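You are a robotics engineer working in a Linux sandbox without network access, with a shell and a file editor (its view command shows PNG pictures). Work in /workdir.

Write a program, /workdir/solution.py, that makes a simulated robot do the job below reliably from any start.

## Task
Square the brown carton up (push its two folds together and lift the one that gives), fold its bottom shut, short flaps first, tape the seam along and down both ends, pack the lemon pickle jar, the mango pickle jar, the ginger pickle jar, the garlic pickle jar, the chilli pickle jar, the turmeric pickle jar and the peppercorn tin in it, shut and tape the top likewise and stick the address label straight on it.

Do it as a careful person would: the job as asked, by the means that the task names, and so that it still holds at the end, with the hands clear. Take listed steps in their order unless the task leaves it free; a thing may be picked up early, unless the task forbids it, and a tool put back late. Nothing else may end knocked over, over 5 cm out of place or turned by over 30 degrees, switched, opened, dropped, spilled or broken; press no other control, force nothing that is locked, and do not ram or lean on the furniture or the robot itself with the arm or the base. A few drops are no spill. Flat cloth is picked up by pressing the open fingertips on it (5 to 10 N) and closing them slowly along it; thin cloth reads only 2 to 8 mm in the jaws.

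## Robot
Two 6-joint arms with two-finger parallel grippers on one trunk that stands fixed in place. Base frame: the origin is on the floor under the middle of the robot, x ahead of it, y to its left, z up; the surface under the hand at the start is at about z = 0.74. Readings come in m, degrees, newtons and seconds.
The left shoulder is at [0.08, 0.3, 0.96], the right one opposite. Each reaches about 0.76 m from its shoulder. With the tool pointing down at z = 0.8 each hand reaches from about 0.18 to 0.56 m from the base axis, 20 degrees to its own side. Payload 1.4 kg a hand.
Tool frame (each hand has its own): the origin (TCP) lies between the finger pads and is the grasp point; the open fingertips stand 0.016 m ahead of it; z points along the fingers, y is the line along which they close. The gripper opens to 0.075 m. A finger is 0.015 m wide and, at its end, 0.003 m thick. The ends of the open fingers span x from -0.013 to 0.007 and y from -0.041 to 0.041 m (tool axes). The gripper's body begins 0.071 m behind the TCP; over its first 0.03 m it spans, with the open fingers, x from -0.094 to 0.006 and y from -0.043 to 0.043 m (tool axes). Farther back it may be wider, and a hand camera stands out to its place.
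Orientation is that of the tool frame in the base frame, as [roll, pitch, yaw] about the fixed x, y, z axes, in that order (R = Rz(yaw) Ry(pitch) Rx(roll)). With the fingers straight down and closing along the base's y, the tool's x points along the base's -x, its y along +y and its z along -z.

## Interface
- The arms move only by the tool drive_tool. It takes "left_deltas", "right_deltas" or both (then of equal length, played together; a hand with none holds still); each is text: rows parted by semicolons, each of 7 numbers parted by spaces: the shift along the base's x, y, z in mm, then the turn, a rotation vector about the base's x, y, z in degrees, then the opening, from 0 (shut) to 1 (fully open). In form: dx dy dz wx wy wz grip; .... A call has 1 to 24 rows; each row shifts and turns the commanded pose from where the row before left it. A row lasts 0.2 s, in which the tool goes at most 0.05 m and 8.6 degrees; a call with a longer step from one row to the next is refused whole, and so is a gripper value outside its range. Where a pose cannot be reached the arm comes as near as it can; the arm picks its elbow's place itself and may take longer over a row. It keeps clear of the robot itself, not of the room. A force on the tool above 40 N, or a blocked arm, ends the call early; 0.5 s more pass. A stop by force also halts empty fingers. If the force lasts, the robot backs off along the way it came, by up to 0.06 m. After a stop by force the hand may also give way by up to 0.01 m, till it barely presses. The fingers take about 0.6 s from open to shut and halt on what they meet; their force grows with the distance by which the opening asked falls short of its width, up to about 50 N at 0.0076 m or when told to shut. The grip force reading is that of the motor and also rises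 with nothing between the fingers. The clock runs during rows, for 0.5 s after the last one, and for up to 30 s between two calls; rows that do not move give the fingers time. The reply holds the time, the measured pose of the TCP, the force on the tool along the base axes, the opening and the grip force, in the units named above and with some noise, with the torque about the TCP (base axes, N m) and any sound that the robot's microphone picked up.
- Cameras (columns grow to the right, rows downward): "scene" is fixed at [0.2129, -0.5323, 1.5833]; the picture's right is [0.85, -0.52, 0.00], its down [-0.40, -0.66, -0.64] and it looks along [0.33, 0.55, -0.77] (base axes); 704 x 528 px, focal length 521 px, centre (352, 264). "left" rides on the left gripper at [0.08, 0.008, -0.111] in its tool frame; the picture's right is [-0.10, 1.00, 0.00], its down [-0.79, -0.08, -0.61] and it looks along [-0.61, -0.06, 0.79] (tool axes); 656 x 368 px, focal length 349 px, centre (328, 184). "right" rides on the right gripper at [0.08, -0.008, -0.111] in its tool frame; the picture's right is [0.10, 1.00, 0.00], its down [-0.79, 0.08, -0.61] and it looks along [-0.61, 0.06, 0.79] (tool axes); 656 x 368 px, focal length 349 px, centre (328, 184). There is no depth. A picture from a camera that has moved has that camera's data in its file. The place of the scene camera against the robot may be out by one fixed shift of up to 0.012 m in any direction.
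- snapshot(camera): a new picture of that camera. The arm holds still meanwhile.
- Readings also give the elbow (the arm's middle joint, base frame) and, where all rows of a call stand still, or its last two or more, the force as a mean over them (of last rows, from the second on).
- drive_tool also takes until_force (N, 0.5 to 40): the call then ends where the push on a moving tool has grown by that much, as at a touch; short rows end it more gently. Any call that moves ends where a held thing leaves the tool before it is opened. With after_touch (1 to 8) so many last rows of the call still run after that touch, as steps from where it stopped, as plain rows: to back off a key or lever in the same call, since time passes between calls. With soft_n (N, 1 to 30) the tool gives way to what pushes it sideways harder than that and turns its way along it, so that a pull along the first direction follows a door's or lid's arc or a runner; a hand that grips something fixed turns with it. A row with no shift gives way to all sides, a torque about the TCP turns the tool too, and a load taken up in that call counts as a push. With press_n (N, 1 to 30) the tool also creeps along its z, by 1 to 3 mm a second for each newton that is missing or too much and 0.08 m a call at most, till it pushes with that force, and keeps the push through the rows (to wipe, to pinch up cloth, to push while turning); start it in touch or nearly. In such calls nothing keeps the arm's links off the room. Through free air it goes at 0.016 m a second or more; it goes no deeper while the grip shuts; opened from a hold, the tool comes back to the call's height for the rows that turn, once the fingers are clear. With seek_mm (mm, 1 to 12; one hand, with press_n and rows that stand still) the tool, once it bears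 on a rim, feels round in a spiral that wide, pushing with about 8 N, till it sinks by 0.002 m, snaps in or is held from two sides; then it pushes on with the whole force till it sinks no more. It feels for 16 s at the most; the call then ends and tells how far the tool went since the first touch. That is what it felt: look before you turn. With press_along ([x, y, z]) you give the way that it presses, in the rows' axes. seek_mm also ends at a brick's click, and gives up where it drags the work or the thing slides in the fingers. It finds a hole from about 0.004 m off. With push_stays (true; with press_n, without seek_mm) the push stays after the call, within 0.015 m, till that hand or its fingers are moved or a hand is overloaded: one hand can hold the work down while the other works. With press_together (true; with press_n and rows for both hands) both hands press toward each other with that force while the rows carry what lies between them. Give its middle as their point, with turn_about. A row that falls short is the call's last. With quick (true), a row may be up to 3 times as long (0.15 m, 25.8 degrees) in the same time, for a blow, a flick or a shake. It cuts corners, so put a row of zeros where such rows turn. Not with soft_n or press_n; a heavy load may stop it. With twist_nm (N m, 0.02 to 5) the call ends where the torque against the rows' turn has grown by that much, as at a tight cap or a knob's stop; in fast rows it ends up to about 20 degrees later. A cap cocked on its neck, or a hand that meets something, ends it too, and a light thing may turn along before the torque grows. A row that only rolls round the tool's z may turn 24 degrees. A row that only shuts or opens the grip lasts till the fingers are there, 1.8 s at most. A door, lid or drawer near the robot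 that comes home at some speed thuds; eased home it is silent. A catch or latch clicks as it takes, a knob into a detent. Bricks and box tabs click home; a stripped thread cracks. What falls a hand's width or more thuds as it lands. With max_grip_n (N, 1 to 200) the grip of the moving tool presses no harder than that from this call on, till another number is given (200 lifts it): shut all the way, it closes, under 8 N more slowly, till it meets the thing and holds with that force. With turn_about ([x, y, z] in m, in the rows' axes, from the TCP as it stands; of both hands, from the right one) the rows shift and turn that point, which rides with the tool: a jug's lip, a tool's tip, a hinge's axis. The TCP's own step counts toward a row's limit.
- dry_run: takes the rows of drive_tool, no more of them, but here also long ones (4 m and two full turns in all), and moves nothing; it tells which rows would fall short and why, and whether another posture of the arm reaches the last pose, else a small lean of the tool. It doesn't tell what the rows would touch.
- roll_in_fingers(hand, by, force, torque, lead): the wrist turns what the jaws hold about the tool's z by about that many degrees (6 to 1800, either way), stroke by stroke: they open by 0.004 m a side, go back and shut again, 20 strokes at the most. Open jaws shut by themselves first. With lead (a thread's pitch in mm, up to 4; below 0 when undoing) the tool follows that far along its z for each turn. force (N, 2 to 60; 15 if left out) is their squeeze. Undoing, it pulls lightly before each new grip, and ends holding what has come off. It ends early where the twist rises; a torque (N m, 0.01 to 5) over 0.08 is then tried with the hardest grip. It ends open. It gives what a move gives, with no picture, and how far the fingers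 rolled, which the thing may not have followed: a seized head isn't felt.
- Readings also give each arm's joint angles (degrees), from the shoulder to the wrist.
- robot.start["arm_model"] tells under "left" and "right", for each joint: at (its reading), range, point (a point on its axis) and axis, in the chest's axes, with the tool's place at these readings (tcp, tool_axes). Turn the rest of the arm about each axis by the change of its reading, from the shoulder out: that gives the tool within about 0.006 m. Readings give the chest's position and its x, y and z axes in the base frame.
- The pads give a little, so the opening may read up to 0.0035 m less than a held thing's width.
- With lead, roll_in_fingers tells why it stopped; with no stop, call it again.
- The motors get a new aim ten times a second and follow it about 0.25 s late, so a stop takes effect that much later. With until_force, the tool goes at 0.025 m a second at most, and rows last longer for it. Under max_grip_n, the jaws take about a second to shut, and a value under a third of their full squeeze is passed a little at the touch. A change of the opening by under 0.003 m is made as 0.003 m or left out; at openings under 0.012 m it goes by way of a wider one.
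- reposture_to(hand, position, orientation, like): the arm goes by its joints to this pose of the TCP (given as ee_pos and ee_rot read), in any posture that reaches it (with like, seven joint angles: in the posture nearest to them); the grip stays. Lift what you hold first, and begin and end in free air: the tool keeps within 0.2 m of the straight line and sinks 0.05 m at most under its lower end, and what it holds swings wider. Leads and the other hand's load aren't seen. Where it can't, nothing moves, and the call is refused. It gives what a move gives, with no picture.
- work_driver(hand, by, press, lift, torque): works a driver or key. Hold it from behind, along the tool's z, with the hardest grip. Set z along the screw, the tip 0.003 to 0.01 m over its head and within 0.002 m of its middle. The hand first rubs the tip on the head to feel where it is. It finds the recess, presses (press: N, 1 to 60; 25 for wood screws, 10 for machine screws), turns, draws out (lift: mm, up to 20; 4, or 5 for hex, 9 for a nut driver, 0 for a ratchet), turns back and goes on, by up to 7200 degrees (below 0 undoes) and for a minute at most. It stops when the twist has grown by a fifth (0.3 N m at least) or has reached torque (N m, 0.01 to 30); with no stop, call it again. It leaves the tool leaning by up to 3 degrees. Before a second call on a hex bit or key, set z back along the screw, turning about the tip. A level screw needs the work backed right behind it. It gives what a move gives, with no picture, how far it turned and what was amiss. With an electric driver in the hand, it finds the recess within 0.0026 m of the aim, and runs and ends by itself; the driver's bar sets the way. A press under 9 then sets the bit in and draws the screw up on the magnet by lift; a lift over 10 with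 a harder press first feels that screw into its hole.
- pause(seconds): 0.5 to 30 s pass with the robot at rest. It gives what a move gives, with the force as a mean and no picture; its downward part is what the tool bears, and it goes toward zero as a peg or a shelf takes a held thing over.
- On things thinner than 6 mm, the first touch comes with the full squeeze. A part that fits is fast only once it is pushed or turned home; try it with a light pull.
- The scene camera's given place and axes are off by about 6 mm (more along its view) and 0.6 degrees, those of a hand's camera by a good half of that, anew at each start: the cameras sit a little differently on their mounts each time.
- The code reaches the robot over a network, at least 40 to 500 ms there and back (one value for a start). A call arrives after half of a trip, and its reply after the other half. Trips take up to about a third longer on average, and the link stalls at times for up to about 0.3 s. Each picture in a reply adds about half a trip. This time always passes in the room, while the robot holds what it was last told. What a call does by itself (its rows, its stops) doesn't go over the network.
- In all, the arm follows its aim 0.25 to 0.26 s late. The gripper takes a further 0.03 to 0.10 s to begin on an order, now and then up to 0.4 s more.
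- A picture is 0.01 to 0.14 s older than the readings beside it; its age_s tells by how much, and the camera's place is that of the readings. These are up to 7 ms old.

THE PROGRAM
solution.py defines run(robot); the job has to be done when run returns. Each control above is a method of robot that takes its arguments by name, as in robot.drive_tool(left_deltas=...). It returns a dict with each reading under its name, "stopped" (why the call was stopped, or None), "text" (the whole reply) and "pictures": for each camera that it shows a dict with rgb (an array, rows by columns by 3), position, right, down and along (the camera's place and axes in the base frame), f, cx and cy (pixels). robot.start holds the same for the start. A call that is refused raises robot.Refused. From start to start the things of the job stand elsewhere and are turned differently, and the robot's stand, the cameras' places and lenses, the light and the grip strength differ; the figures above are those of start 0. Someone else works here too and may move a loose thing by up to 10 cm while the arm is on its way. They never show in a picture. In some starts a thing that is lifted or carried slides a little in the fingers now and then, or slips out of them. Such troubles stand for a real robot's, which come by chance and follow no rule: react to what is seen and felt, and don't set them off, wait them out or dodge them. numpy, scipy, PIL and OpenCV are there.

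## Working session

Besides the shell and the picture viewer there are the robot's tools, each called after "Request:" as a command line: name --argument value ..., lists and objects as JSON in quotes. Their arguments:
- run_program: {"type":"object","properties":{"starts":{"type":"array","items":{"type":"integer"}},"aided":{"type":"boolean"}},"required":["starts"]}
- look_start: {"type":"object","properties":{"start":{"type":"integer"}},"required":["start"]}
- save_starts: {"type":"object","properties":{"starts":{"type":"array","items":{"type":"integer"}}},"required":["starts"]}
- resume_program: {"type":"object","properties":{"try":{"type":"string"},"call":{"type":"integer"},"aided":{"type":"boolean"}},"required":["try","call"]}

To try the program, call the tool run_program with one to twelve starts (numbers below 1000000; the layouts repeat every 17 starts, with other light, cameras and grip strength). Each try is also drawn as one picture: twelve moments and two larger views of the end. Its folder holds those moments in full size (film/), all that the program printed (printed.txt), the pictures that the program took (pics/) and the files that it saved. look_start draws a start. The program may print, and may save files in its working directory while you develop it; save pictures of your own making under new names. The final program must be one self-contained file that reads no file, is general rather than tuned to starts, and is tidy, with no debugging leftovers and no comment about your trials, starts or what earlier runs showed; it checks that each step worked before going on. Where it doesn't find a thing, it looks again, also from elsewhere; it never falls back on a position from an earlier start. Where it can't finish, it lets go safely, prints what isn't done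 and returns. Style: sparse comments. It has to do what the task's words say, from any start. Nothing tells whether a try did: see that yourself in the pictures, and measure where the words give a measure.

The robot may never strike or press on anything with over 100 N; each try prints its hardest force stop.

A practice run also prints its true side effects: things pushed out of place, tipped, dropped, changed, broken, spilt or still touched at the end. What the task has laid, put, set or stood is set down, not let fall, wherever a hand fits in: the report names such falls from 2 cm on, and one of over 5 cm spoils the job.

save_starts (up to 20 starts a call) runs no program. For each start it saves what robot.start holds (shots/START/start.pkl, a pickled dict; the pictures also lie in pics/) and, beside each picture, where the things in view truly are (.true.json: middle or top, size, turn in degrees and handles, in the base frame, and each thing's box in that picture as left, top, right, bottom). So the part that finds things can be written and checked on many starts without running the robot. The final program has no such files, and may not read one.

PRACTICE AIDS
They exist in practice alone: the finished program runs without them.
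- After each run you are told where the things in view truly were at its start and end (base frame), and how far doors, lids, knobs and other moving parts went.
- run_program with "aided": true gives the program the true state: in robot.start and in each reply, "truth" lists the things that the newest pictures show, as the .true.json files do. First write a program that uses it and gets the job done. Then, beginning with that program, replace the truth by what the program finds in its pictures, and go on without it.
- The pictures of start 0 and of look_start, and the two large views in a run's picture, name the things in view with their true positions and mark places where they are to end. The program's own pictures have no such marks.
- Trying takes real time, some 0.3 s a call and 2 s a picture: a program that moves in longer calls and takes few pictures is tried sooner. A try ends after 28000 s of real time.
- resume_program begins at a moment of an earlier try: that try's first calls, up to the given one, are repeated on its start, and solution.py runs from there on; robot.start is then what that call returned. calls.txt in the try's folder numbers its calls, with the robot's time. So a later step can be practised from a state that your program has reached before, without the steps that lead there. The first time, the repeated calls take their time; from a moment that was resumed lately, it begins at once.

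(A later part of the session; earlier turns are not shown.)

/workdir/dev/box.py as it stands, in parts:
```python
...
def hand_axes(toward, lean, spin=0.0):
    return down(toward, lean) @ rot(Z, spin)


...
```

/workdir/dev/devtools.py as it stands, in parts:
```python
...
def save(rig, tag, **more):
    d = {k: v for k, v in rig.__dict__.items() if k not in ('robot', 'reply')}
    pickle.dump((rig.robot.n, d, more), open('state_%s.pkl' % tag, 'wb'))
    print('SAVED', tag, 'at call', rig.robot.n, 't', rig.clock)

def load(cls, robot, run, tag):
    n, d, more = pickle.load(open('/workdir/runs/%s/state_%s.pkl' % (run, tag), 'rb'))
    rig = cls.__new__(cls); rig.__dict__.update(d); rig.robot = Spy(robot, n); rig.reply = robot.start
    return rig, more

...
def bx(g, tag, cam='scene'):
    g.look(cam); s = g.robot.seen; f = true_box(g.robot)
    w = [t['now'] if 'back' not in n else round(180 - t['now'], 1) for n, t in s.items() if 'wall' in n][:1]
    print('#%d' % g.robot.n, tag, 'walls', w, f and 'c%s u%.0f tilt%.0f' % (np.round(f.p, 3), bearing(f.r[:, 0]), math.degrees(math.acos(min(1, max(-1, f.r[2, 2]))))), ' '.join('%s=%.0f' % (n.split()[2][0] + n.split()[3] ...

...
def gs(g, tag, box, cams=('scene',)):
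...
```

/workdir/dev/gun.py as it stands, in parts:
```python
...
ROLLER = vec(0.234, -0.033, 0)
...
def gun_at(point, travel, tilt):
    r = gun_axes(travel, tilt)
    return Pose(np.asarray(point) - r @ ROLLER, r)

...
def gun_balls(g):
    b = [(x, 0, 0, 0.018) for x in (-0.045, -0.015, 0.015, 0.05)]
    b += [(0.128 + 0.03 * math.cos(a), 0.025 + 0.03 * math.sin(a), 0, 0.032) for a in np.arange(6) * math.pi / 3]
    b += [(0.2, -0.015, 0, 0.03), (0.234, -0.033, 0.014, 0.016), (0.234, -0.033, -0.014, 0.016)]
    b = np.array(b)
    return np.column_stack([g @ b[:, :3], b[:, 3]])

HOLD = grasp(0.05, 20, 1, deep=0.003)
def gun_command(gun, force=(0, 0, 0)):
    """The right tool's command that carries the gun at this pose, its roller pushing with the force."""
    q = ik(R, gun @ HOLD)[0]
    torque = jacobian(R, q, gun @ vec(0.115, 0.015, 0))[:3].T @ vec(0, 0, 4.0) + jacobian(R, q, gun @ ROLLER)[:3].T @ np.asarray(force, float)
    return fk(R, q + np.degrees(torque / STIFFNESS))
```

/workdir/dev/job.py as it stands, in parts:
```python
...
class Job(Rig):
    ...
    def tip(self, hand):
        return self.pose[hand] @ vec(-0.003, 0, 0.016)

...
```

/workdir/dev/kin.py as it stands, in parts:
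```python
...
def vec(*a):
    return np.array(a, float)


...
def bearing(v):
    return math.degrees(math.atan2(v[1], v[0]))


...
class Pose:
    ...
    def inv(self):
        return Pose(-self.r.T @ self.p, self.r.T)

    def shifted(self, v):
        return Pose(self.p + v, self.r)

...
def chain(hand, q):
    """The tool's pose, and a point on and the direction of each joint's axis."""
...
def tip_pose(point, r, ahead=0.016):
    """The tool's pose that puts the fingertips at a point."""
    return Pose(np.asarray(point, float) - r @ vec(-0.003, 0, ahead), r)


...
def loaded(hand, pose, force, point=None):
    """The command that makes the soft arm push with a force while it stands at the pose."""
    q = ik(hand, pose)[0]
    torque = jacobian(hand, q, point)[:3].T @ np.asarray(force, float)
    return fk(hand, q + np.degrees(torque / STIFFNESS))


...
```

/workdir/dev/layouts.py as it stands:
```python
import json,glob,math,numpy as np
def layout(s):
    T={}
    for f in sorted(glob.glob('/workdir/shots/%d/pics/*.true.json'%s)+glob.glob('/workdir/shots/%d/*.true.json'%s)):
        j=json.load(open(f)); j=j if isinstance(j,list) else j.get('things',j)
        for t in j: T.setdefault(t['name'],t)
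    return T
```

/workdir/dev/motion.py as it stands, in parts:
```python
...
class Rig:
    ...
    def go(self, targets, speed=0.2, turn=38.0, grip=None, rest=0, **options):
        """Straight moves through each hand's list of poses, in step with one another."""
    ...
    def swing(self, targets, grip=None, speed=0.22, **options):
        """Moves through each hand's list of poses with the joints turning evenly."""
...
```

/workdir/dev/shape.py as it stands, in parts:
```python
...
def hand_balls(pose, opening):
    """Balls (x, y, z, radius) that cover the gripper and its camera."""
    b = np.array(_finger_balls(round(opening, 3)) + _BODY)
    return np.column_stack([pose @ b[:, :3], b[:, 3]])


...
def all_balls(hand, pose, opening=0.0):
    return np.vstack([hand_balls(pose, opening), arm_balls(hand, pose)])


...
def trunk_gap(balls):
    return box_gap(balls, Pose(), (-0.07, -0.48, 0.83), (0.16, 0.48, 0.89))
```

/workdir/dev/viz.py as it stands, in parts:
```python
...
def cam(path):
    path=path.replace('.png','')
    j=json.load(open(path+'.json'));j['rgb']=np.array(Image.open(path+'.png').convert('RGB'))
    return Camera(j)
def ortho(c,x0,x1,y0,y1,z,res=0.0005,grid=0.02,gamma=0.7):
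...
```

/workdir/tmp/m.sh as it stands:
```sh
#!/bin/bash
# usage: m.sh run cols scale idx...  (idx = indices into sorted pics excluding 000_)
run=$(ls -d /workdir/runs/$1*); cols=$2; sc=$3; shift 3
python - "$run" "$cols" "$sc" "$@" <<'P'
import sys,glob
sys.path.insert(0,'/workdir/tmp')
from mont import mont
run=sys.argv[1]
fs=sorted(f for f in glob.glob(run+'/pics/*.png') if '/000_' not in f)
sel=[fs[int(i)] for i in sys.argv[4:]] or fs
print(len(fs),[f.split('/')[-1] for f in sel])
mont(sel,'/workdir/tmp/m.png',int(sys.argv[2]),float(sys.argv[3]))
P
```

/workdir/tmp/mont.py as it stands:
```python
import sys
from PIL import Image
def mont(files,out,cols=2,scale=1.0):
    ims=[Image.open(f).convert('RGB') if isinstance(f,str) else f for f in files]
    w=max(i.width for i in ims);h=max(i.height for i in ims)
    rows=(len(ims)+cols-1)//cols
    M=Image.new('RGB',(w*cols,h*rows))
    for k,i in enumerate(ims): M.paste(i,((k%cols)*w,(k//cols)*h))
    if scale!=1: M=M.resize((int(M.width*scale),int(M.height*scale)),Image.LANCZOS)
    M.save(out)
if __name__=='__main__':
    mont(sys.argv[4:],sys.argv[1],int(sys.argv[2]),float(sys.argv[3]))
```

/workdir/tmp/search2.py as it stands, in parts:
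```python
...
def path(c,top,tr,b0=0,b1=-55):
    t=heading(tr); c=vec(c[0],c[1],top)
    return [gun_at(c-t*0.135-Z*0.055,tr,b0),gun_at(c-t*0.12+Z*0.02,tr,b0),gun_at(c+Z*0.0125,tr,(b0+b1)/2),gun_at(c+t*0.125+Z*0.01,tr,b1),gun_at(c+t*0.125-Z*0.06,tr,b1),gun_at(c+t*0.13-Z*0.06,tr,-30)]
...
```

```bash
cd /workdir; cat runs/046_start6/printed.txt | cut -c1-200; tmp/m.sh 046 3 0.8 -6 -5 -4 -3 -2 -1
```

```text
#236 start walls [90.0] c[ 0.461 -0.047  0.869] u127 tilt180 bb=91 fb=91 lb=100 rb=100 
  [237 drive_tool]  {'right hand out of reach, approached as far as the arm can': 'row 1 (row 1: the arm would meet the other arm; short by 0.008 m and 1.0 degrees)'}
#237 edge roller [0.055 0.009 0.028] beta -57 roll 0 yaw 2 F [-3.  2.  1.] [ 0.     0.002 -0.048] bb=91 fb=91 
  [238 drive_tool]  {'right hand out of reach, approached as far as the arm can': 'row 1 (row 1: the arm would meet the other arm; short by 0.009 m and 0.0 degrees)'}
#238 edge roller [0.055 0.009 0.028] beta -57 roll -0 yaw 2 F [-3.  3.  2.] [ 0.     0.002 -0.048] bb=91 fb=91 
  [239 drive_tool]  {'right hand out of reach, approached as far as the arm can': 'row 1 (row 1: the arm would meet the other arm; short by 0.009 m and 0.0 degrees)'}
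#239 edge roller [0.055 0.009 0.028] beta -57 roll -0 yaw 2 F [-3.  3.  1.] [ 0.     0.002 -0.048] bb=91 fb=91 
  [240 drive_tool]  {'right hand out of reach, approached as far as the arm can': 'row 1 (row 1: the arm would meet the other arm; short by 0.009 m and 0.0 degrees)'}
#240 edge roller [0.055 0.009 0.028] beta -57 roll -0 yaw 2 F [-3.  2.  2.] [ 0.     0.002 -0.048] bb=91 fb=91 
  [241 drive_tool]  {'right hand out of reach, approached as far as the arm can': 'row 1 (row 1: the arm would meet the other arm; short by 0.008 m and 0.0 degrees)'}
#241 edge roller [0.055 0.009 0.028] beta -57 roll -0 yaw 2 F [-3.  3.  1.] [ 0.     0.002 -0.048] bb=91 fb=91 
  [242 drive_tool]  {'right hand out of reach, approached as far as the arm can': 'row 1 (row 1: the arm would meet the other arm; short by 0.009 m and 0.0 degrees)'}
#242 edge roller [0.055 0.009 0.028] beta -57 roll -0 yaw 1 F [-2.  3.  2.] [ 0.     0.002 -0.048] bb=91 fb=91 
  [243 drive_tool]  {'right hand out of reach, approached as far as the arm can': 'row 1 (row 1: the arm would meet the other arm; short by 0.008 m and 0.0 degrees)'}
#243 edge roller [0.055 0.009 0.028] beta -57 roll -0 yaw 1 F [-3.  3.  1.] [ 0.     0.002 -0.048] bb=91 fb=91 
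  [244 drive_tool]  {'right hand out of reach, approached as far as the arm can': 'row 1 (row 1: the arm would meet the other arm; short by 0.009 m and 0.0 degrees)'}
#244 edge roller [0.055 0.009 0.028] beta -57 roll -0 yaw 1 F [-3.  3.  1.] [ 0.     0.002 -0.048] bb=91 fb=91 
  [245 drive_tool]  {'right hand out of reach, approached as far as the arm can': 'row 1 (row 1: the arm would meet the other arm; short by 0.009 m and 0.0 degrees)'}
#245 edge roller [0.055 0.009 0.028] beta -57 roll -0 yaw 1 F [-2.  2.  2.] [ 0.     0.002 -0.048] bb=91 fb=91 
#246 over roller [0.055 0.009 0.028] beta -57 roll -0 yaw 1 F [-2.  2.  2.] [-0.     0.002 -0.048] bb=91 fb=91 
  [247 drive_tool]  {'heard': 'rip, rip'}
#248 corner roller [-0.053  0.016  0.03 ] beta -61 roll 0 yaw 5 F [ 3. -5.  2.] [-0.001  0.002 -0.048] bb=91 fb=91 
  [249 drive_tool]  {'heard': 'rip'}
#249 wall roller [-0.059  0.016  0.029] beta -62 roll -0 yaw 6 F [0. 4. 0.] [-0.001  0.002 -0.048] bb=91 fb=91 
#250 wall roller [-0.065  0.012  0.029] beta -64 roll -1 yaw 6 F [2. 5. 4.] [-0.001  0.003 -0.048] bb=91 fb=91 
  [251 drive_tool]  {'heard': 'rip'}
#253 wall roller [-0.074  0.009  0.027] beta -65 roll -1 yaw 7 F [2. 1. 6.] [ 0.001  0.014 -0.048] bb=91 bt=-6 fb=91 
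SAVED down at call 253 t 356.8
#254 tilt roller [-0.085  0.004  0.028] beta -59 roll -2 yaw 8 F [1. 1. 2.] [ 0.001  0.014 -0.048] bb=91 bt=-6 fb=91 
#255 tilt roller [-0.093 -0.004  0.027] beta -52 roll -3 yaw 8 F [1. 2. 3.] [ 0.001  0.014 -0.048] bb=91 bt=-6 fb=91 
#257 tilt roller [-0.098 -0.012  0.028] beta -44 roll -5 yaw 8 F [-1.  4.  1.] [ 0.002  0.013 -0.049] bb=91 bt=-6 fb=91 
7 ['295_scene.png', '305_scene.png', '307_scene.png', '311_scene.png', '312_left.png', '316_scene.png']
```

View /workdir/tmp/m.png

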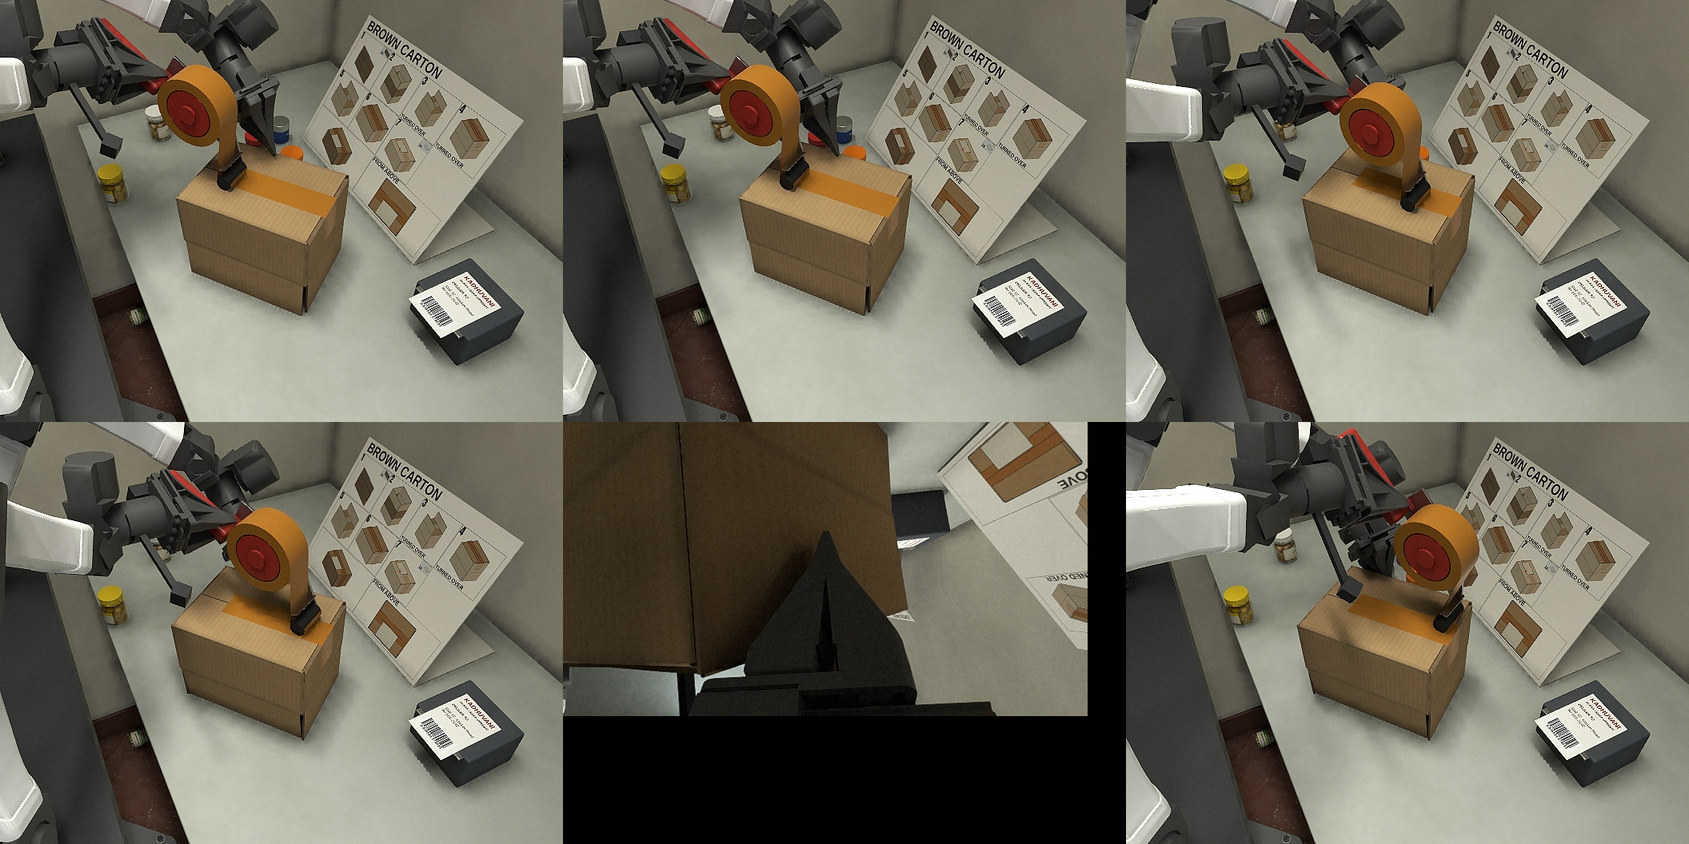

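```bash
cd /workdir; cat > tmp/a1.py <<'E'
import sys; sys.path.insert(0,'/workdir/dev')
from job import *
import pickle
np.set_printoptions(precision=3,suppress=True,linewidth=170)
n,d,m=pickle.load(open('runs/045_start6/state_end.pkl','rb'))
for k in ('aim','pose'):
    P=d[k]
    a=all_balls(L,P[L],0);b=all_balls(R,P[R],0.022)
    D=np.linalg.norm(a[:,None,:3]-b[None,:,:3],axis=2)-a[:,None,3]-b[None,:,3]
    i,j=np.unravel_index(D.argmin(),D.shape); print(k,D.min(),i-len(a),j-len(b),a[i],b[j])
    for h in (L,R): print(h,ik(h,P[h])[0].round(),chain(h,ik(h,P[h])[0])[1][1:5].round(3).tolist(),P[h].p)
print(m['box'])
E
python tmp/a1.py; grep -l "meet the other arm" runs/*/printed.txt
```

```text
aim 0.020282600193042143 -7 -19 [0.285 0.213 1.143 0.04 ] [0.246 0.151 1.126 0.016]
left [-21.  38.  88.  34. -40.  49.] [[0.079, 0.293, 0.96], [0.231, 0.234, 1.167], [0.449, 0.15, 1.071], [0.472, 0.141, 1.002]] [0.465 0.057 0.852]
right [ 73.  17. 102. -11. -50. -40.] [[0.066, -0.281, 0.96], [0.088, -0.206, 1.212], [0.159, 0.026, 1.144], [0.179, 0.094, 1.121]] [0.339 0.119 1.063]
pose 0.028346877708933117 -6 -47 [0.326 0.197 1.151 0.04 ] [0.282 0.132 1.139 0.011]
left [-21.  33.  85.  26. -45.  49.] [[0.079, 0.293, 0.96], [0.212, 0.241, 1.182], [0.44, 0.152, 1.119], [0.48, 0.137, 1.059]] [0.501 0.028 0.928]
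right [ 72.  16. 103. -10. -52. -44.] [[0.066, -0.281, 0.96], [0.088, -0.213, 1.214], [0.161, 0.02, 1.151], [0.183, 0.087, 1.129]] [0.345 0.103 1.074]
Pose([ 0.463 -0.045  0.917], z[0. 0. 1.] x[-0.606  0.795  0.   ])
runs/046_start6/printed.txt
```

```bash
cd /workdir; cat > tmp/a2.py <<'E'
import sys; sys.path.insert(0,'/workdir/dev')
from job import *
np.set_printoptions(precision=3,suppress=True,linewidth=170)
def gunpath(box):
    seam=bearing(box.r[:,0])
    P=[((-0.125,-0.045),3,(5,0,0)),((-0.125,0.0),3,(4,0,0)),((-0.1,0.013),0,(0,0,-5)),((-0.04,0.013),-5,(0,0,-5)),
       ((0.05,0.013),-25,(0,0,-5)),((0.10,0.013),-45,(0,0,-5)),((0.124,0.0),-52,(-4,0,0)),((0.124,-0.048),-52,(-5,0,0)),((0.124,-0.048),-35,(-5,0,0))]
    return [(gun_at(box@vec(x,0,z),seam,b),box.r@vec(*F)) for (x,z),b,F in P]
def ev(cx,cy,H,z,verbose=False):
    box=Pose((cx,cy,z),rot(Z,H)); path=gunpath(box)
    cmds=[gun_command(g,F) for g,F in path]
    mr=min(min(ik(R,c)[1],ik(R,g@HOLD)[1]) for c,(g,F) in zip(cmds,path))
    if mr<8: return None
    tg=min(min(trunk_gap(gun_balls(g)),trunk_gap(hand_balls(g@HOLD,0.022))) for g,F in path)
    rb=np.vstack([all_balls(R,c,0.022) for c in cmds[4:]]); gb=np.vstack([gun_balls(g) for g,F in path[4:]])
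    best=(-9,)
    for x in (-0.03,0.02,0.07):
      for to in range(90,200,15):
        for lean in (40,55,68):
          for spin in (0,180):
            p=tip_pose(box@vec(x,-0.062,0),hand_axes(H+to,lean,spin))
            m=ik(L,p)[1]
            if m<8: continue
            c=loaded(L,p,-12*Z); m=min(m,ik(L,c)[1])
            if m<8: continue
            lb=all_balls(L,c,0)
            s=min(gap(lb,rb)-0.02,gap(all_balls(L,p,0)[12:],gb))
            if s>best[0]: best=(round(s,3),x,to,lean,spin,round(m),round(chain(L,ik(L,p)[0])[1][3][1],2))
    return round(mr),round(tg,3),best
for H in (110,125,140,155):
  for cx in (0.42,0.46,0.50):
    for cy in (-0.04,-0.10):
        a=ev(cx,cy,H,0.917); b=a and ev(cx,cy,H,0.84)
        if a and b: print(H,cx,cy,a,'|',b)
E
time python tmp/a2.py
```

```text
110 0.42 -0.04 (8, np.float64(0.095), (np.float64(-0.054), 0.07, 150, 68, 180, 20, np.float64(0.23))) | (11, np.float64(0.047), (np.float64(-0.058), 0.07, 180, 40, 0, 61, np.float64(0.14)))
110 0.42 -0.1 (12, np.float64(0.095), (np.float64(-0.039), 0.07, 150, 55, 180, 13, np.float64(0.16))) | (12, np.float64(0.047), (np.float64(-0.034), 0.07, 150, 68, 180, 10, np.float64(0.17)))
110 0.46 -0.1 (17, np.float64(0.121), (np.float64(-0.038), 0.07, 150, 68, 180, 13, np.float64(0.17))) | (17, np.float64(0.082), (np.float64(-0.042), 0.07, 150, 68, 180, 13, np.float64(0.17)))
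110 0.5 -0.1 (21, np.float64(0.153), (np.float64(-0.033), 0.07, 150, 68, 180, 10, np.float64(0.17))) | (21, np.float64(0.106), (np.float64(-0.038), 0.07, 150, 68, 180, 12, np.float64(0.17)))
125 0.42 -0.04 (20, np.float64(0.08), (np.float64(-0.009), 0.07, 135, 55, 180, 26, np.float64(0.22))) | (20, np.float64(0.014), (np.float64(0.003), 0.07, 150, 68, 0, 27, np.float64(0.22)))
125 0.42 -0.1 (21, np.float64(0.08), (np.float64(0.028), 0.07, 135, 68, 180, 9, np.float64(0.18))) | (21, np.float64(0.014), (np.float64(0.036), 0.07, 135, 68, 0, 23, np.float64(0.16)))
125 0.46 -0.04 (25, np.float64(0.098), (np.float64(-0.014), 0.07, 135, 55, 180, 28, np.float64(0.22))) | (25, np.float64(0.051), (np.float64(0.001), 0.07, 150, 68, 0, 26, np.float64(0.22)))
125 0.46 -0.1 (26, np.float64(0.098), (np.float64(0.015), 0.07, 135, 68, 180, 13, np.float64(0.18))) | (26, np.float64(0.051), (np.float64(0.033), 0.07, 135, 68, 0, 22, np.float64(0.15)))
125 0.5 -0.04 (29, np.float64(0.125), (np.float64(-0.016), 0.07, 135, 68, 180, 17, np.float64(0.23))) | (29, np.float64(0.073), (np.float64(-0.004), 0.07, 150, 68, 0, 26, np.float64(0.22)))
125 0.5 -0.1 (32, np.float64(0.125), (np.float64(0.014), 0.07, 135, 68, 180, 16, np.float64(0.18))) | (32, np.float64(0.073), (np.float64(0.012), 0.07, 135, 55, 180, 18, np.float64(0.17)))
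140 0.42 -0.04 (30, np.float64(0.076), (np.float64(0.041), 0.02, 135, 68, 0, 30, np.float64(0.19))) | (30, np.float64(0.001), (np.float64(0.041), 0.02, 135, 68, 0, 30, np.float64(0.19)))
140 0.42 -0.1 (31, np.float64(0.076), (np.float64(0.056), -0.03, 120, 68, 0, 25, np.float64(0.1))) | (29, np.float64(0.001), (np.float64(0.056), -0.03, 120, 68, 0, 25, np.float64(0.1)))
140 0.46 -0.04 (30, np.float64(0.087), (np.float64(0.039), 0.02, 135, 68, 0, 29, np.float64(0.19))) | (36, np.float64(0.032), (np.float64(0.041), 0.02, 135, 68, 0, 29, np.float64(0.19)))
140 0.46 -0.1 (29, np.float64(0.087), (np.float64(0.051), -0.03, 120, 68, 0, 9, np.float64(0.1))) | (32, np.float64(0.032), (np.float64(0.051), -0.03, 120, 68, 0, 16, np.float64(0.1)))
140 0.5 -0.04 (14, np.float64(0.111), (np.float64(0.036), 0.07, 135, 68, 0, 26, np.float64(0.22))) | (33, np.float64(0.06), (np.float64(0.041), 0.02, 135, 68, 0, 28, np.float64(0.19)))
140 0.5 -0.1 (13, np.float64(0.111), (np.float64(0.041), 0.02, 120, 68, 0, 10, np.float64(0.12))) | (32, np.float64(0.06), (np.float64(0.041), 0.02, 120, 68, 0, 17, np.float64(0.12)))
155 0.42 -0.04 (19, np.float64(0.076), (np.float64(0.073), -0.03, 105, 68, 180, 16, np.float64(0.19))) | (24, np.float64(-0.0), (np.float64(0.073), -0.03, 105, 68, 180, 16, np.float64(0.19)))
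155 0.42 -0.1 (17, np.float64(0.076), (np.float64(0.07), -0.03, 105, 68, 0, 24, np.float64(0.11))) | (11, np.float64(-0.0), (np.float64(0.07), -0.03, 105, 68, 0, 24, np.float64(0.11)))
real	0m3.510s
user	0m3.278s
sys	0m0.407s
```

```bash
cd /workdir; cat > tmp/a3.py <<'E'
import sys; sys.path.insert(0,'/workdir/dev')
from layouts import *
T=layout(6)
for n in ('carton leaflet','label feeder','address label','red tape gun','brown carton'): print({k:v for k,v in T[n].items() if k not in('box',)})
for s in range(17):
    T=layout(s); f=lambda n:('%.2f,%5.2f/%4.0f'%(T[n]['centre'][0],T[n]['centre'][1],T[n]['yaw'])) if n in T else '-'*15
    J=[t['centre'] for n,t in T.items() if 'jar' in n or ' tin' in n]
    print('%2d'%s,'board',f('carton leaflet'),'feed',f('label feeder'),'gun',f('red tape gun'),'box',f('brown carton'),' '.join('%.0f,%.0f'%(100*j[0],100*j[1]) for j in sorted(J,key=lambda j:j[1])))
E
python tmp/a3.py
```

```text
Traceback (most recent call last):
  File "/workdir/tmp/a3.py", line 4, in <module>
    for n in ('carton leaflet','label feeder','address label','red tape gun','brown carton'): print({k:v for k,v in T[n].items() if k not in('box',)})
                                                                                                                    ~^^^
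KeyError: 'carton leaflet'
```

```bash
cd /workdir; ls shots | head -30 | tr '\n' ' '; ls shots/6 shots/6/pics; python - <<'E'
import sys; sys.path.insert(0,'/workdir/dev')
from layouts import *
T=layout(6); print(list(T))
for s in (0,6):
  T=layout(s)
  for n in T:
    if any(k in n for k in('leaflet','feeder','label','gun')): print(n,T[n])
E
```

```text
0 1 10 11 12 13 14 15 16 2 3 4 5 6 7 8 9 shots/6:
pics
start.pkl

shots/6/pics:
000_left.json
000_left.png
000_left.true.json
000_right.json
000_right.png
000_right.true.json
000_scene.json
000_scene.png
000_scene.true.json
['brown carton', 'lemon pickle jar', 'brown carton inside', 'mango pickle jar', 'ginger pickle jar', 'garlic pickle jar', 'chilli pickle jar', 'turmeric pickle jar', 'peppercorn tin', 'address label', 'brown carton back bottom flap', 'brown carton front bottom flap', 'brown carton left bottom flap', 'brown carton right bottom flap', 'brown carton back wall', 'brown carton left wall']
address label {'name': 'address label', 'centre': [0.766, -0.304, 0.815], 'size': [0.076, 0.114, 0.0], 'yaw': -66.0, 'tilt': 0, 'foot_top_z': [0.814, 0.816]}
address label {'name': 'address label', 'centre': [0.65, -0.31, 0.815], 'size': [0.076, 0.114, 0.0], 'yaw': -90.0, 'tilt': 0, 'foot_top_z': [0.814, 0.816], 'box': [0, 349, 31, 368]}
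```

```bash
cd /workdir; cat > tmp/a3.py <<'E'
import sys; sys.path.insert(0,'/workdir/dev')
from layouts import *
for s in range(17):
    T=layout(s); f=lambda n:('%.2f,%5.2f/%4.0f'%(T[n]['centre'][0],T[n]['centre'][1],T[n]['yaw'])) if n in T else '-'*15
    J=[t['centre'] for n,t in T.items() if 'jar' in n or ' tin' in n]
    print('%2d'%s,'label',f('address label'),'box',f('brown carton'),' '.join('%.0f,%.0f'%(100*j[0],100*j[1]) for j in sorted(J,key=lambda j:j[1])))
from viz import *
ims=[]
for s in range(17):
    c=cam('shots/%d/pics/000_scene'%s); im=ortho(c,0.15,0.95,-0.65,0.6,0.74,res=0.003,grid=0.1); ImageDraw.Draw(im).text((200,5),str(s),fill=(255,0,0)); ims.append(im)
w,h=ims[0].size; M=Image.new('RGB',(w*4,h*5))
for i,im in enumerate(ims): M.paste(im,(w*(i%4),h*(i//4)))
M.save('tmp/m.png')
E
python tmp/a3.py
```

```text
 0 label 0.77,-0.30/ -66 box 0.40, 0.01/ -78 62,8 55,16 31,20 30,29 41,33 56,45 43,45
 1 label 0.65,-0.35/ -66 box 0.40,-0.01/-100 58,-1 58,9 50,16 39,18 26,22 50,30 62,30
 2 label 0.65,-0.41/ -90 box 0.43,-0.07/ -90 45,10 32,13 54,17 43,18 30,25 39,27 48,28
 3 label 0.67,-0.34/ -90 box 0.36, 0.05/ -57 65,-1 54,20 65,20 42,24 33,28 62,29 45,38
 4 label 0.74,-0.32/-100 box 0.45,-0.05/ -97 30,14 54,16 43,20 28,25 53,28 40,28 32,38
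 5 label 0.68,-0.34/-119 box 0.40, 0.04/ -69 62,14 47,21 35,23 65,29 44,30 30,37 40,41
 6 label 0.65,-0.31/ -90 box 0.43, 0.03/ -90 60,13 38,19 56,22 26,24 64,26 61,34 40,40
 7 label 0.69,-0.37/ -72 box 0.35, 0.01/ -97 56,-6 58,5 22,18 32,18 42,22 32,27 57,34
 8 label 0.65,-0.33/ -82 box 0.38,-0.03/ -61 58,8 26,14 42,15 38,25 46,30 34,36 44,41
 9 label 0.65,-0.31/ -90 box 0.43, 0.03/ -90 64,-9 62,2 30,19 50,22 59,23 49,30 53,39
10 label 0.72,-0.40/ -77 box 0.45,-0.03/ -95 34,13 44,16 58,19 69,25 60,27 49,28 44,37
11 label 0.65,-0.32/-100 box --------------- 64,-1 61,12 31,19 46,23 67,31 48,36 40,37
12 label 0.78,-0.34/ -95 box 0.45,-0.05/ -83 67,8 32,13 43,13 57,15 50,26 62,28 46,35
13 label 0.70,-0.26/ -90 box 0.43, 0.06/ -88 61,2 69,14 61,16 36,25 49,27 64,37 55,42
14 label 0.68,-0.31/ -76 box 0.39, 0.06/ -59 58,8 33,24 44,26 54,31 30,32 44,37 57,39
15 label 0.67,-0.30/-123 box 0.44, 0.06/ -72 65,3 48,23 32,24 59,30 50,38 39,38 41,48
16 label 0.70,-0.31/ -90 box 0.48, 0.03/ -90 65,-4 66,15 37,19 47,22 66,27 61,38 40,39
```

View /workdir/tmp/m.png

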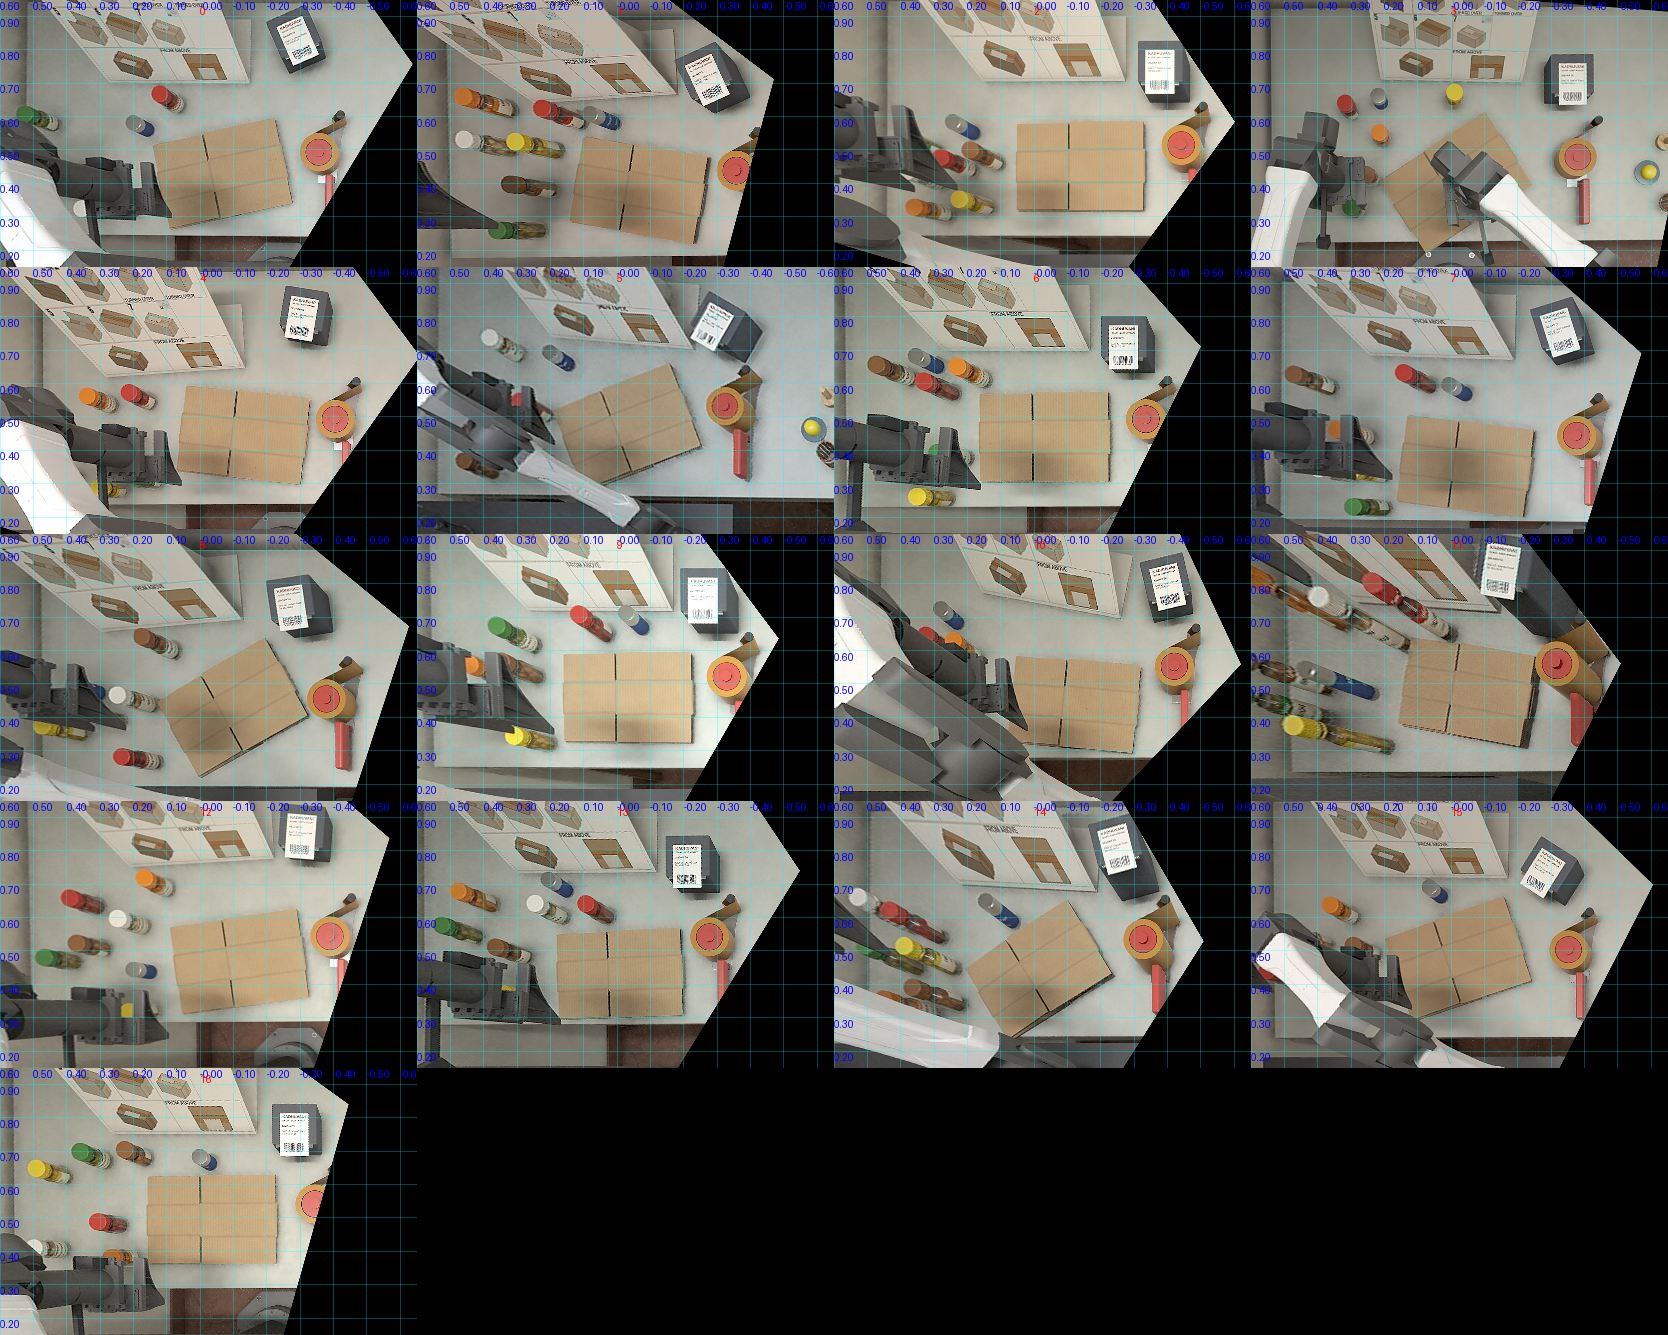

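```bash
cd /workdir; cat > solution.py <<'E'
import sys; sys.path.insert(0,'/workdir/dev')
from job import *
from devtools import *
def run(robot):
    g,m=load(Job,robot,'045_start6','top'); box=m['box']; seam=bearing(box.r[:,0]); bias=vec(0,0,0)
    def roller(): return box.inv()@(g.pose[R]@HOLD.inv()@ROLLER)
    def at(x,z,beta,F=(0,0,0),speed=0.05,tag='',cams=(),rest=0):
        g.go({R:gun_command(gun_at(box@(vec(x,0,z)+bias),seam,beta),box.r@vec(*F))},speed=speed,turn=25,rest=rest)
        bias[1]-=0.3*roller()[1]
        gs(g,tag+' gap%.3f'%gap(all_balls(L,g.aim[L]),all_balls(R,g.aim[R],.022)),box,cams); return roller()
    side=tip_pose(box@vec(0.08,-0.058,0.004),hand_axes(seam+130,62,180))
    g.go({L:g.pose[L].shifted(0.05*Z)},speed=0.15)
    g.swing({L:side.shifted(0.05*Z+0.02*Y)},grip={L:0}); g.go({L:side.shifted(0.015*Z)}); g.go({L:loaded(L,side,-10*Z)},speed=0.08); bx(g,'side'); print(box.inv()@g.tip(L))
    at(0.0,0.017,-15,(0,0,-5),tag='top')
    at(0.05,0.019,-28,(0,0,-5),tag='top')
    p=at(0.09,0.022,-42,(0,0,-5),tag='top',cams=('scene',)); z0=p[2]
    save(g,'end',box=box,bias=bias)
    x=0.09
    for k in range(8):
        x+=0.008; p=at(x,0.022,-45,(0,0,-5),tag='edge')
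        if p[2]<z0-0.008: break
    else: return
    gs(g,'over',box,('scene',))
    xw=p[0]+0.004
    at(xw,0.0,-48,(-4,0,-1),tag='corner',cams=('scene',))
    at(xw,-0.015,-50,(-4,0,0),tag='wall')
    at(xw,-0.03,-50,(-4,0,0),tag='wall')
    at(xw,-0.04,-50,(-4,0,0),tag='wall',cams=('scene',L))
    save(g,'down',box=box,bias=bias,xw=xw)
    for b in (-42,-34,-26):
        at(xw,-0.04,b,(-4,0,0),tag='tilt',cams=('scene',) if b==-26 else ())
E
```

```text
(no output)
```

Request:
resume_program --try "045_start6" --call 224 --aided true

```text
start 6: the program ran to its end; ended at 350 s after 17 calls; force stops 0; side effects: pc mango on the floor; pc gun is still touched; pc carton back bottom is still touched; pc mango was dropped, not set down; picture: runs/047_start6/film.png
truly, at the start (base frame, m): brown carton middle [0.435, 0.03, 0.742], turned -90.0 degrees; lemon pickle jar middle [0.26, 0.24, 0.775], turned -124.0 degrees; brown carton inside top [0.393, 0.03, 0.823], turned -90.0 degrees; mango pickle jar middle [0.376, 0.186, 0.775], turned -51.0 degrees; ginger pickle jar middle [0.609, 0.344, 0.775], turned -44.0 degrees; garlic pickle jar middle [0.402, 0.403, 0.775], turned 85.0 degrees; chilli pickle jar middle [0.565, 0.22, 0.775], turned 149.0 degrees; turmeric pickle jar middle [0.604, 0.131, 0.775], turned -24.0 degrees; peppercorn tin middle [0.643, 0.263, 0.766], turned 78.0 degrees; address label middle [0.65, -0.31, 0.815], turned -90.0 degrees; brown carton back bottom flap middle [0.346, -0.13, 0.751], turned to 0.0 degrees (shut 90.0, open 0.0); brown carton front bottom flap middle [0.346, 0.03, 0.742], turned to 0.0 degrees (shut 90.0, open 0.0); brown carton left bottom flap middle [0.35, 0.06, 0.748], turned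 to 0.0 degrees (shut 90.0, open 0.0); brown carton right bottom flap middle [0.35, -0.16, 0.745], turned to -0.0 degrees (shut 90.0, open 0.0); brown carton back wall middle [0.435, -0.13, 0.751], turned to 178.0 degrees (shut 90.0, open 0.0); brown carton left wall middle [0.435, 0.06, 0.748], turned to 2.0 degrees (shut 90.0, open 0.0)
truly, at the end (base frame, m): brown carton middle [0.401, -0.092, 0.87], turned -52.0 degrees; lemon pickle jar middle [0.26, 0.24, 0.775], turned -124.0 degrees; brown carton inside top [0.466, -0.041, 0.912], turned -52.0 degrees; mango pickle jar middle [0.23, 0.473, 0.025], turned -90.0 degrees; ginger pickle jar middle [0.609, 0.344, 0.775], turned -44.0 degrees; garlic pickle jar middle [0.402, 0.403, 0.775], turned 85.0 degrees; chilli pickle jar middle [0.565, 0.22, 0.775], turned 149.0 degrees; turmeric pickle jar middle [0.604, 0.131, 0.775], turned -24.0 degrees; peppercorn tin middle [0.643, 0.263, 0.766], turned 78.0 degrees; address label middle [0.65, -0.31, 0.815], turned -90.0 degrees; red tape gun middle [0.374, 0.066, 1.068], turned -58.0 degrees; brown carton left bottom flap middle [0.422, 0.015, 0.907], turned to 98.6 degrees (shut 90.0, open 0.0); brown carton back bottom flap middle [0.498, -0.016, 0.917], turned to 90.8 degrees (shut 90.0, open 0.0); brown carton left wall middle [0.398, 0.047, 0.869], turned to 90.0 degrees (shut 90.0, open 0.0); brown carton back wall middle [0.531, 0.008, 0.869], turned to 90.0 degrees (shut 90.0, open 0.0); brown carton front bottom flap middle [0.433, -0.066, 0.917], turned to 90.8 degrees (shut 90.0, open 0.0)
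truly, parts that move: brown carton back bottom flap turns from 90 (shut) to 0 (open) degrees: 0 at the start, 0 to 90.9 on the way, 90.8 at the end; brown carton front bottom flap turns from 90 (shut) to 0 (open) degrees: 0 at the start, 0 to 90.9 on the way, 90.8 at the end; brown carton left bottom flap turns from 90 (shut) to 0 (open) degrees: 0 at the start, 0 to 99.5 on the way, 98.6 at the end; brown carton right bottom flap turns from 90 (shut) to 0 (open) degrees: -0 at the start, -0 to 99.9 on the way, 99.8 at the end; brown carton back wall turns from 90 (shut) to 0 (open) degrees: 178 at the start, 90 to 178 on the way, 90 at the end; brown carton left wall turns from 90 (shut) to 0 (open) degrees: 2 at the start, 2 to 90 on the way, 90 at the end; brown carton right wall turns from 90 (shut) to 0 (open) degrees: 90 at the start, 90 to 90 on the way, 90 at the end; brown carton front top flap turns from 90 (shut) to 0 (open) degrees: -2.2 at the start, -2.9 to -2.1 on the way, -2.7 at the end
heard': 'rip'}
#231 top gap0.104 roller [0.044 0.    0.026] beta -28 roll -1 yaw 1 F [-2.  2.  1.] [ 0.     0.002 -0.048] bb=91 fb=91 
  [232 drive_tool]  {'heard': 'rip'}
#233 top gap0.065 roller [0.081 0.005 0.028] beta -42 roll -0 yaw 1 F [-4.  5. -1.] [ 0.002  0.002 -0.048] bb=91 fb=91 
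SAVED end at call 233 t 341.3
  [234 drive_tool]  {'the left forearm leant on something, up to 5 N': ''}
#234 edge gap0.051 roller [0.084 0.007 0.028] beta -44 roll -1 yaw 3 F [-8.  8. -2.] [ 0.002  0.002 -0.048] bb=91 fb=91 
  [235 drive_tool]  {'the left forearm leant on something, up to 8 N': ''}
#235 edge gap0.044 roller [0.085 0.008 0.028] beta -44 roll -2 yaw 5 F [-10.   7.  -2.] [ 0.002 -0.    -0.048] bb=91 fb=91 
  [236 drive_tool]  {'the left forearm leant on something, up to 9 N': ''}
#236 edge gap0.038 roller [0.086 0.009 0.028] beta -44 roll -2 yaw 7 F [-11.   7.  -2.] [ 0.002 -0.002 -0.047] bb=91 fb=91 
  [237 drive_tool]  {'the left forearm leant on something, up to 10 N': ''}
#237 edge gap0.031 roller [0.087 0.01  0.028] beta -44 roll -2 yaw 8 F [-11.   9.  -2.] [ 0.003 -0.005 -0.047] bb=91 fb=91 
  [238 drive_tool]  {'right hand out of reach, approached as far as the arm can': 'row 1 (row 1: the arm would meet the other arm; short by 0.009 m and 0.0 degrees)', 'the left forearm leant on something, up to 10 N': ''}
#238 edge gap0.024 roller [0.087 0.01  0.028] beta -44 roll -2 yaw 8 F [-12.   7.  -2.] [ 0.002 -0.005 -0.047] bb=91 fb=91 
  [239 drive_tool]  {'right hand out of reach, approached as far as the arm can': 'row 1 (row 1: the arm would meet the other arm; short by 0.008 m and 0.0 degrees)', 'the left forearm leant on something, up to 10 N': ''}
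#239 edge gap0.018 roller [0.087 0.01  0.028] beta -44 roll -2 yaw 8 F [-12.   8.  -2.] [ 0.002 -0.005 -0.047] bb=91 fb=91 
  [240 drive_tool]  {'right hand out of reach, approached as far as the arm can': 'row 1 (row 1: the arm would meet the other arm; short by 0.009 m and 0.0 degrees)', 'the left forearm leant on something, up to 10 N': ''}
#240 edge gap0.012 roller [0.087 0.01  0.028] beta -44 roll -2 yaw 8 F [-10.   8.  -2.] [ 0.002 -0.005 -0.047] bb=91 fb=91 
  [241 drive_tool]  {'right hand out of reach, approached as far as the arm can': 'row 1 (row 1: the arm would meet the other arm; short by 0.009 m and 0.0 degrees)', 'the left forearm leant on something, up to 10 N': ''}
#241 edge gap0.007 roller [0.087 0.01  0.028] beta -44 roll -2 yaw 8 F [-12.   7.  -2.] [ 0.002 -0.005 -0.047] bb=91 fb=91
```

```bash
cd /workdir; cat runs/047_start6/printed.txt | cut -c1-170 | head -n 14; tmp/m.sh 047 3 0.8 -6 -5 -4 -3 -2 -1
```

```text
#229 side walls [90.0] c[ 0.461 -0.047  0.869] u127 tilt180 bb=91 fb=91 lb=100 rb=100 
[ 0.082  -0.0579  0.0136]
  [230 drive_tool]  {'heard': 'rip, rip'}
#230 top gap0.138 roller [-0.005 -0.01   0.023] beta -15 roll -2 yaw 1 F [-1. -5.  3.] [ 0.     0.002 -0.048] bb=91 fb=91 
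  [231 drive_tool]  {'heard': 'rip'}
#231 top gap0.104 roller [0.044 0.    0.026] beta -28 roll -1 yaw 1 F [-2.  2.  1.] [ 0.     0.002 -0.048] bb=91 fb=91 
  [232 drive_tool]  {'heard': 'rip'}
#233 top gap0.065 roller [0.081 0.005 0.028] beta -42 roll -0 yaw 1 F [-4.  5. -1.] [ 0.002  0.002 -0.048] bb=91 fb=91 
SAVED end at call 233 t 341.3
  [234 drive_tool]  {'the left forearm leant on something, up to 5 N': ''}
#234 edge gap0.051 roller [0.084 0.007 0.028] beta -44 roll -1 yaw 3 F [-8.  8. -2.] [ 0.002  0.002 -0.048] bb=91 fb=91 
  [235 drive_tool]  {'the left forearm leant on something, up to 8 N': ''}
#235 edge gap0.044 roller [0.085 0.008 0.028] beta -44 roll -2 yaw 5 F [-10.   7.  -2.] [ 0.002 -0.    -0.048] bb=91 fb=91 
  [236 drive_tool]  {'the left forearm leant on something, up to 9 N': ''}Traceback (most recent call last):
  File "<stdin>", line 6, in <module>
IndexError: list index out of range
```

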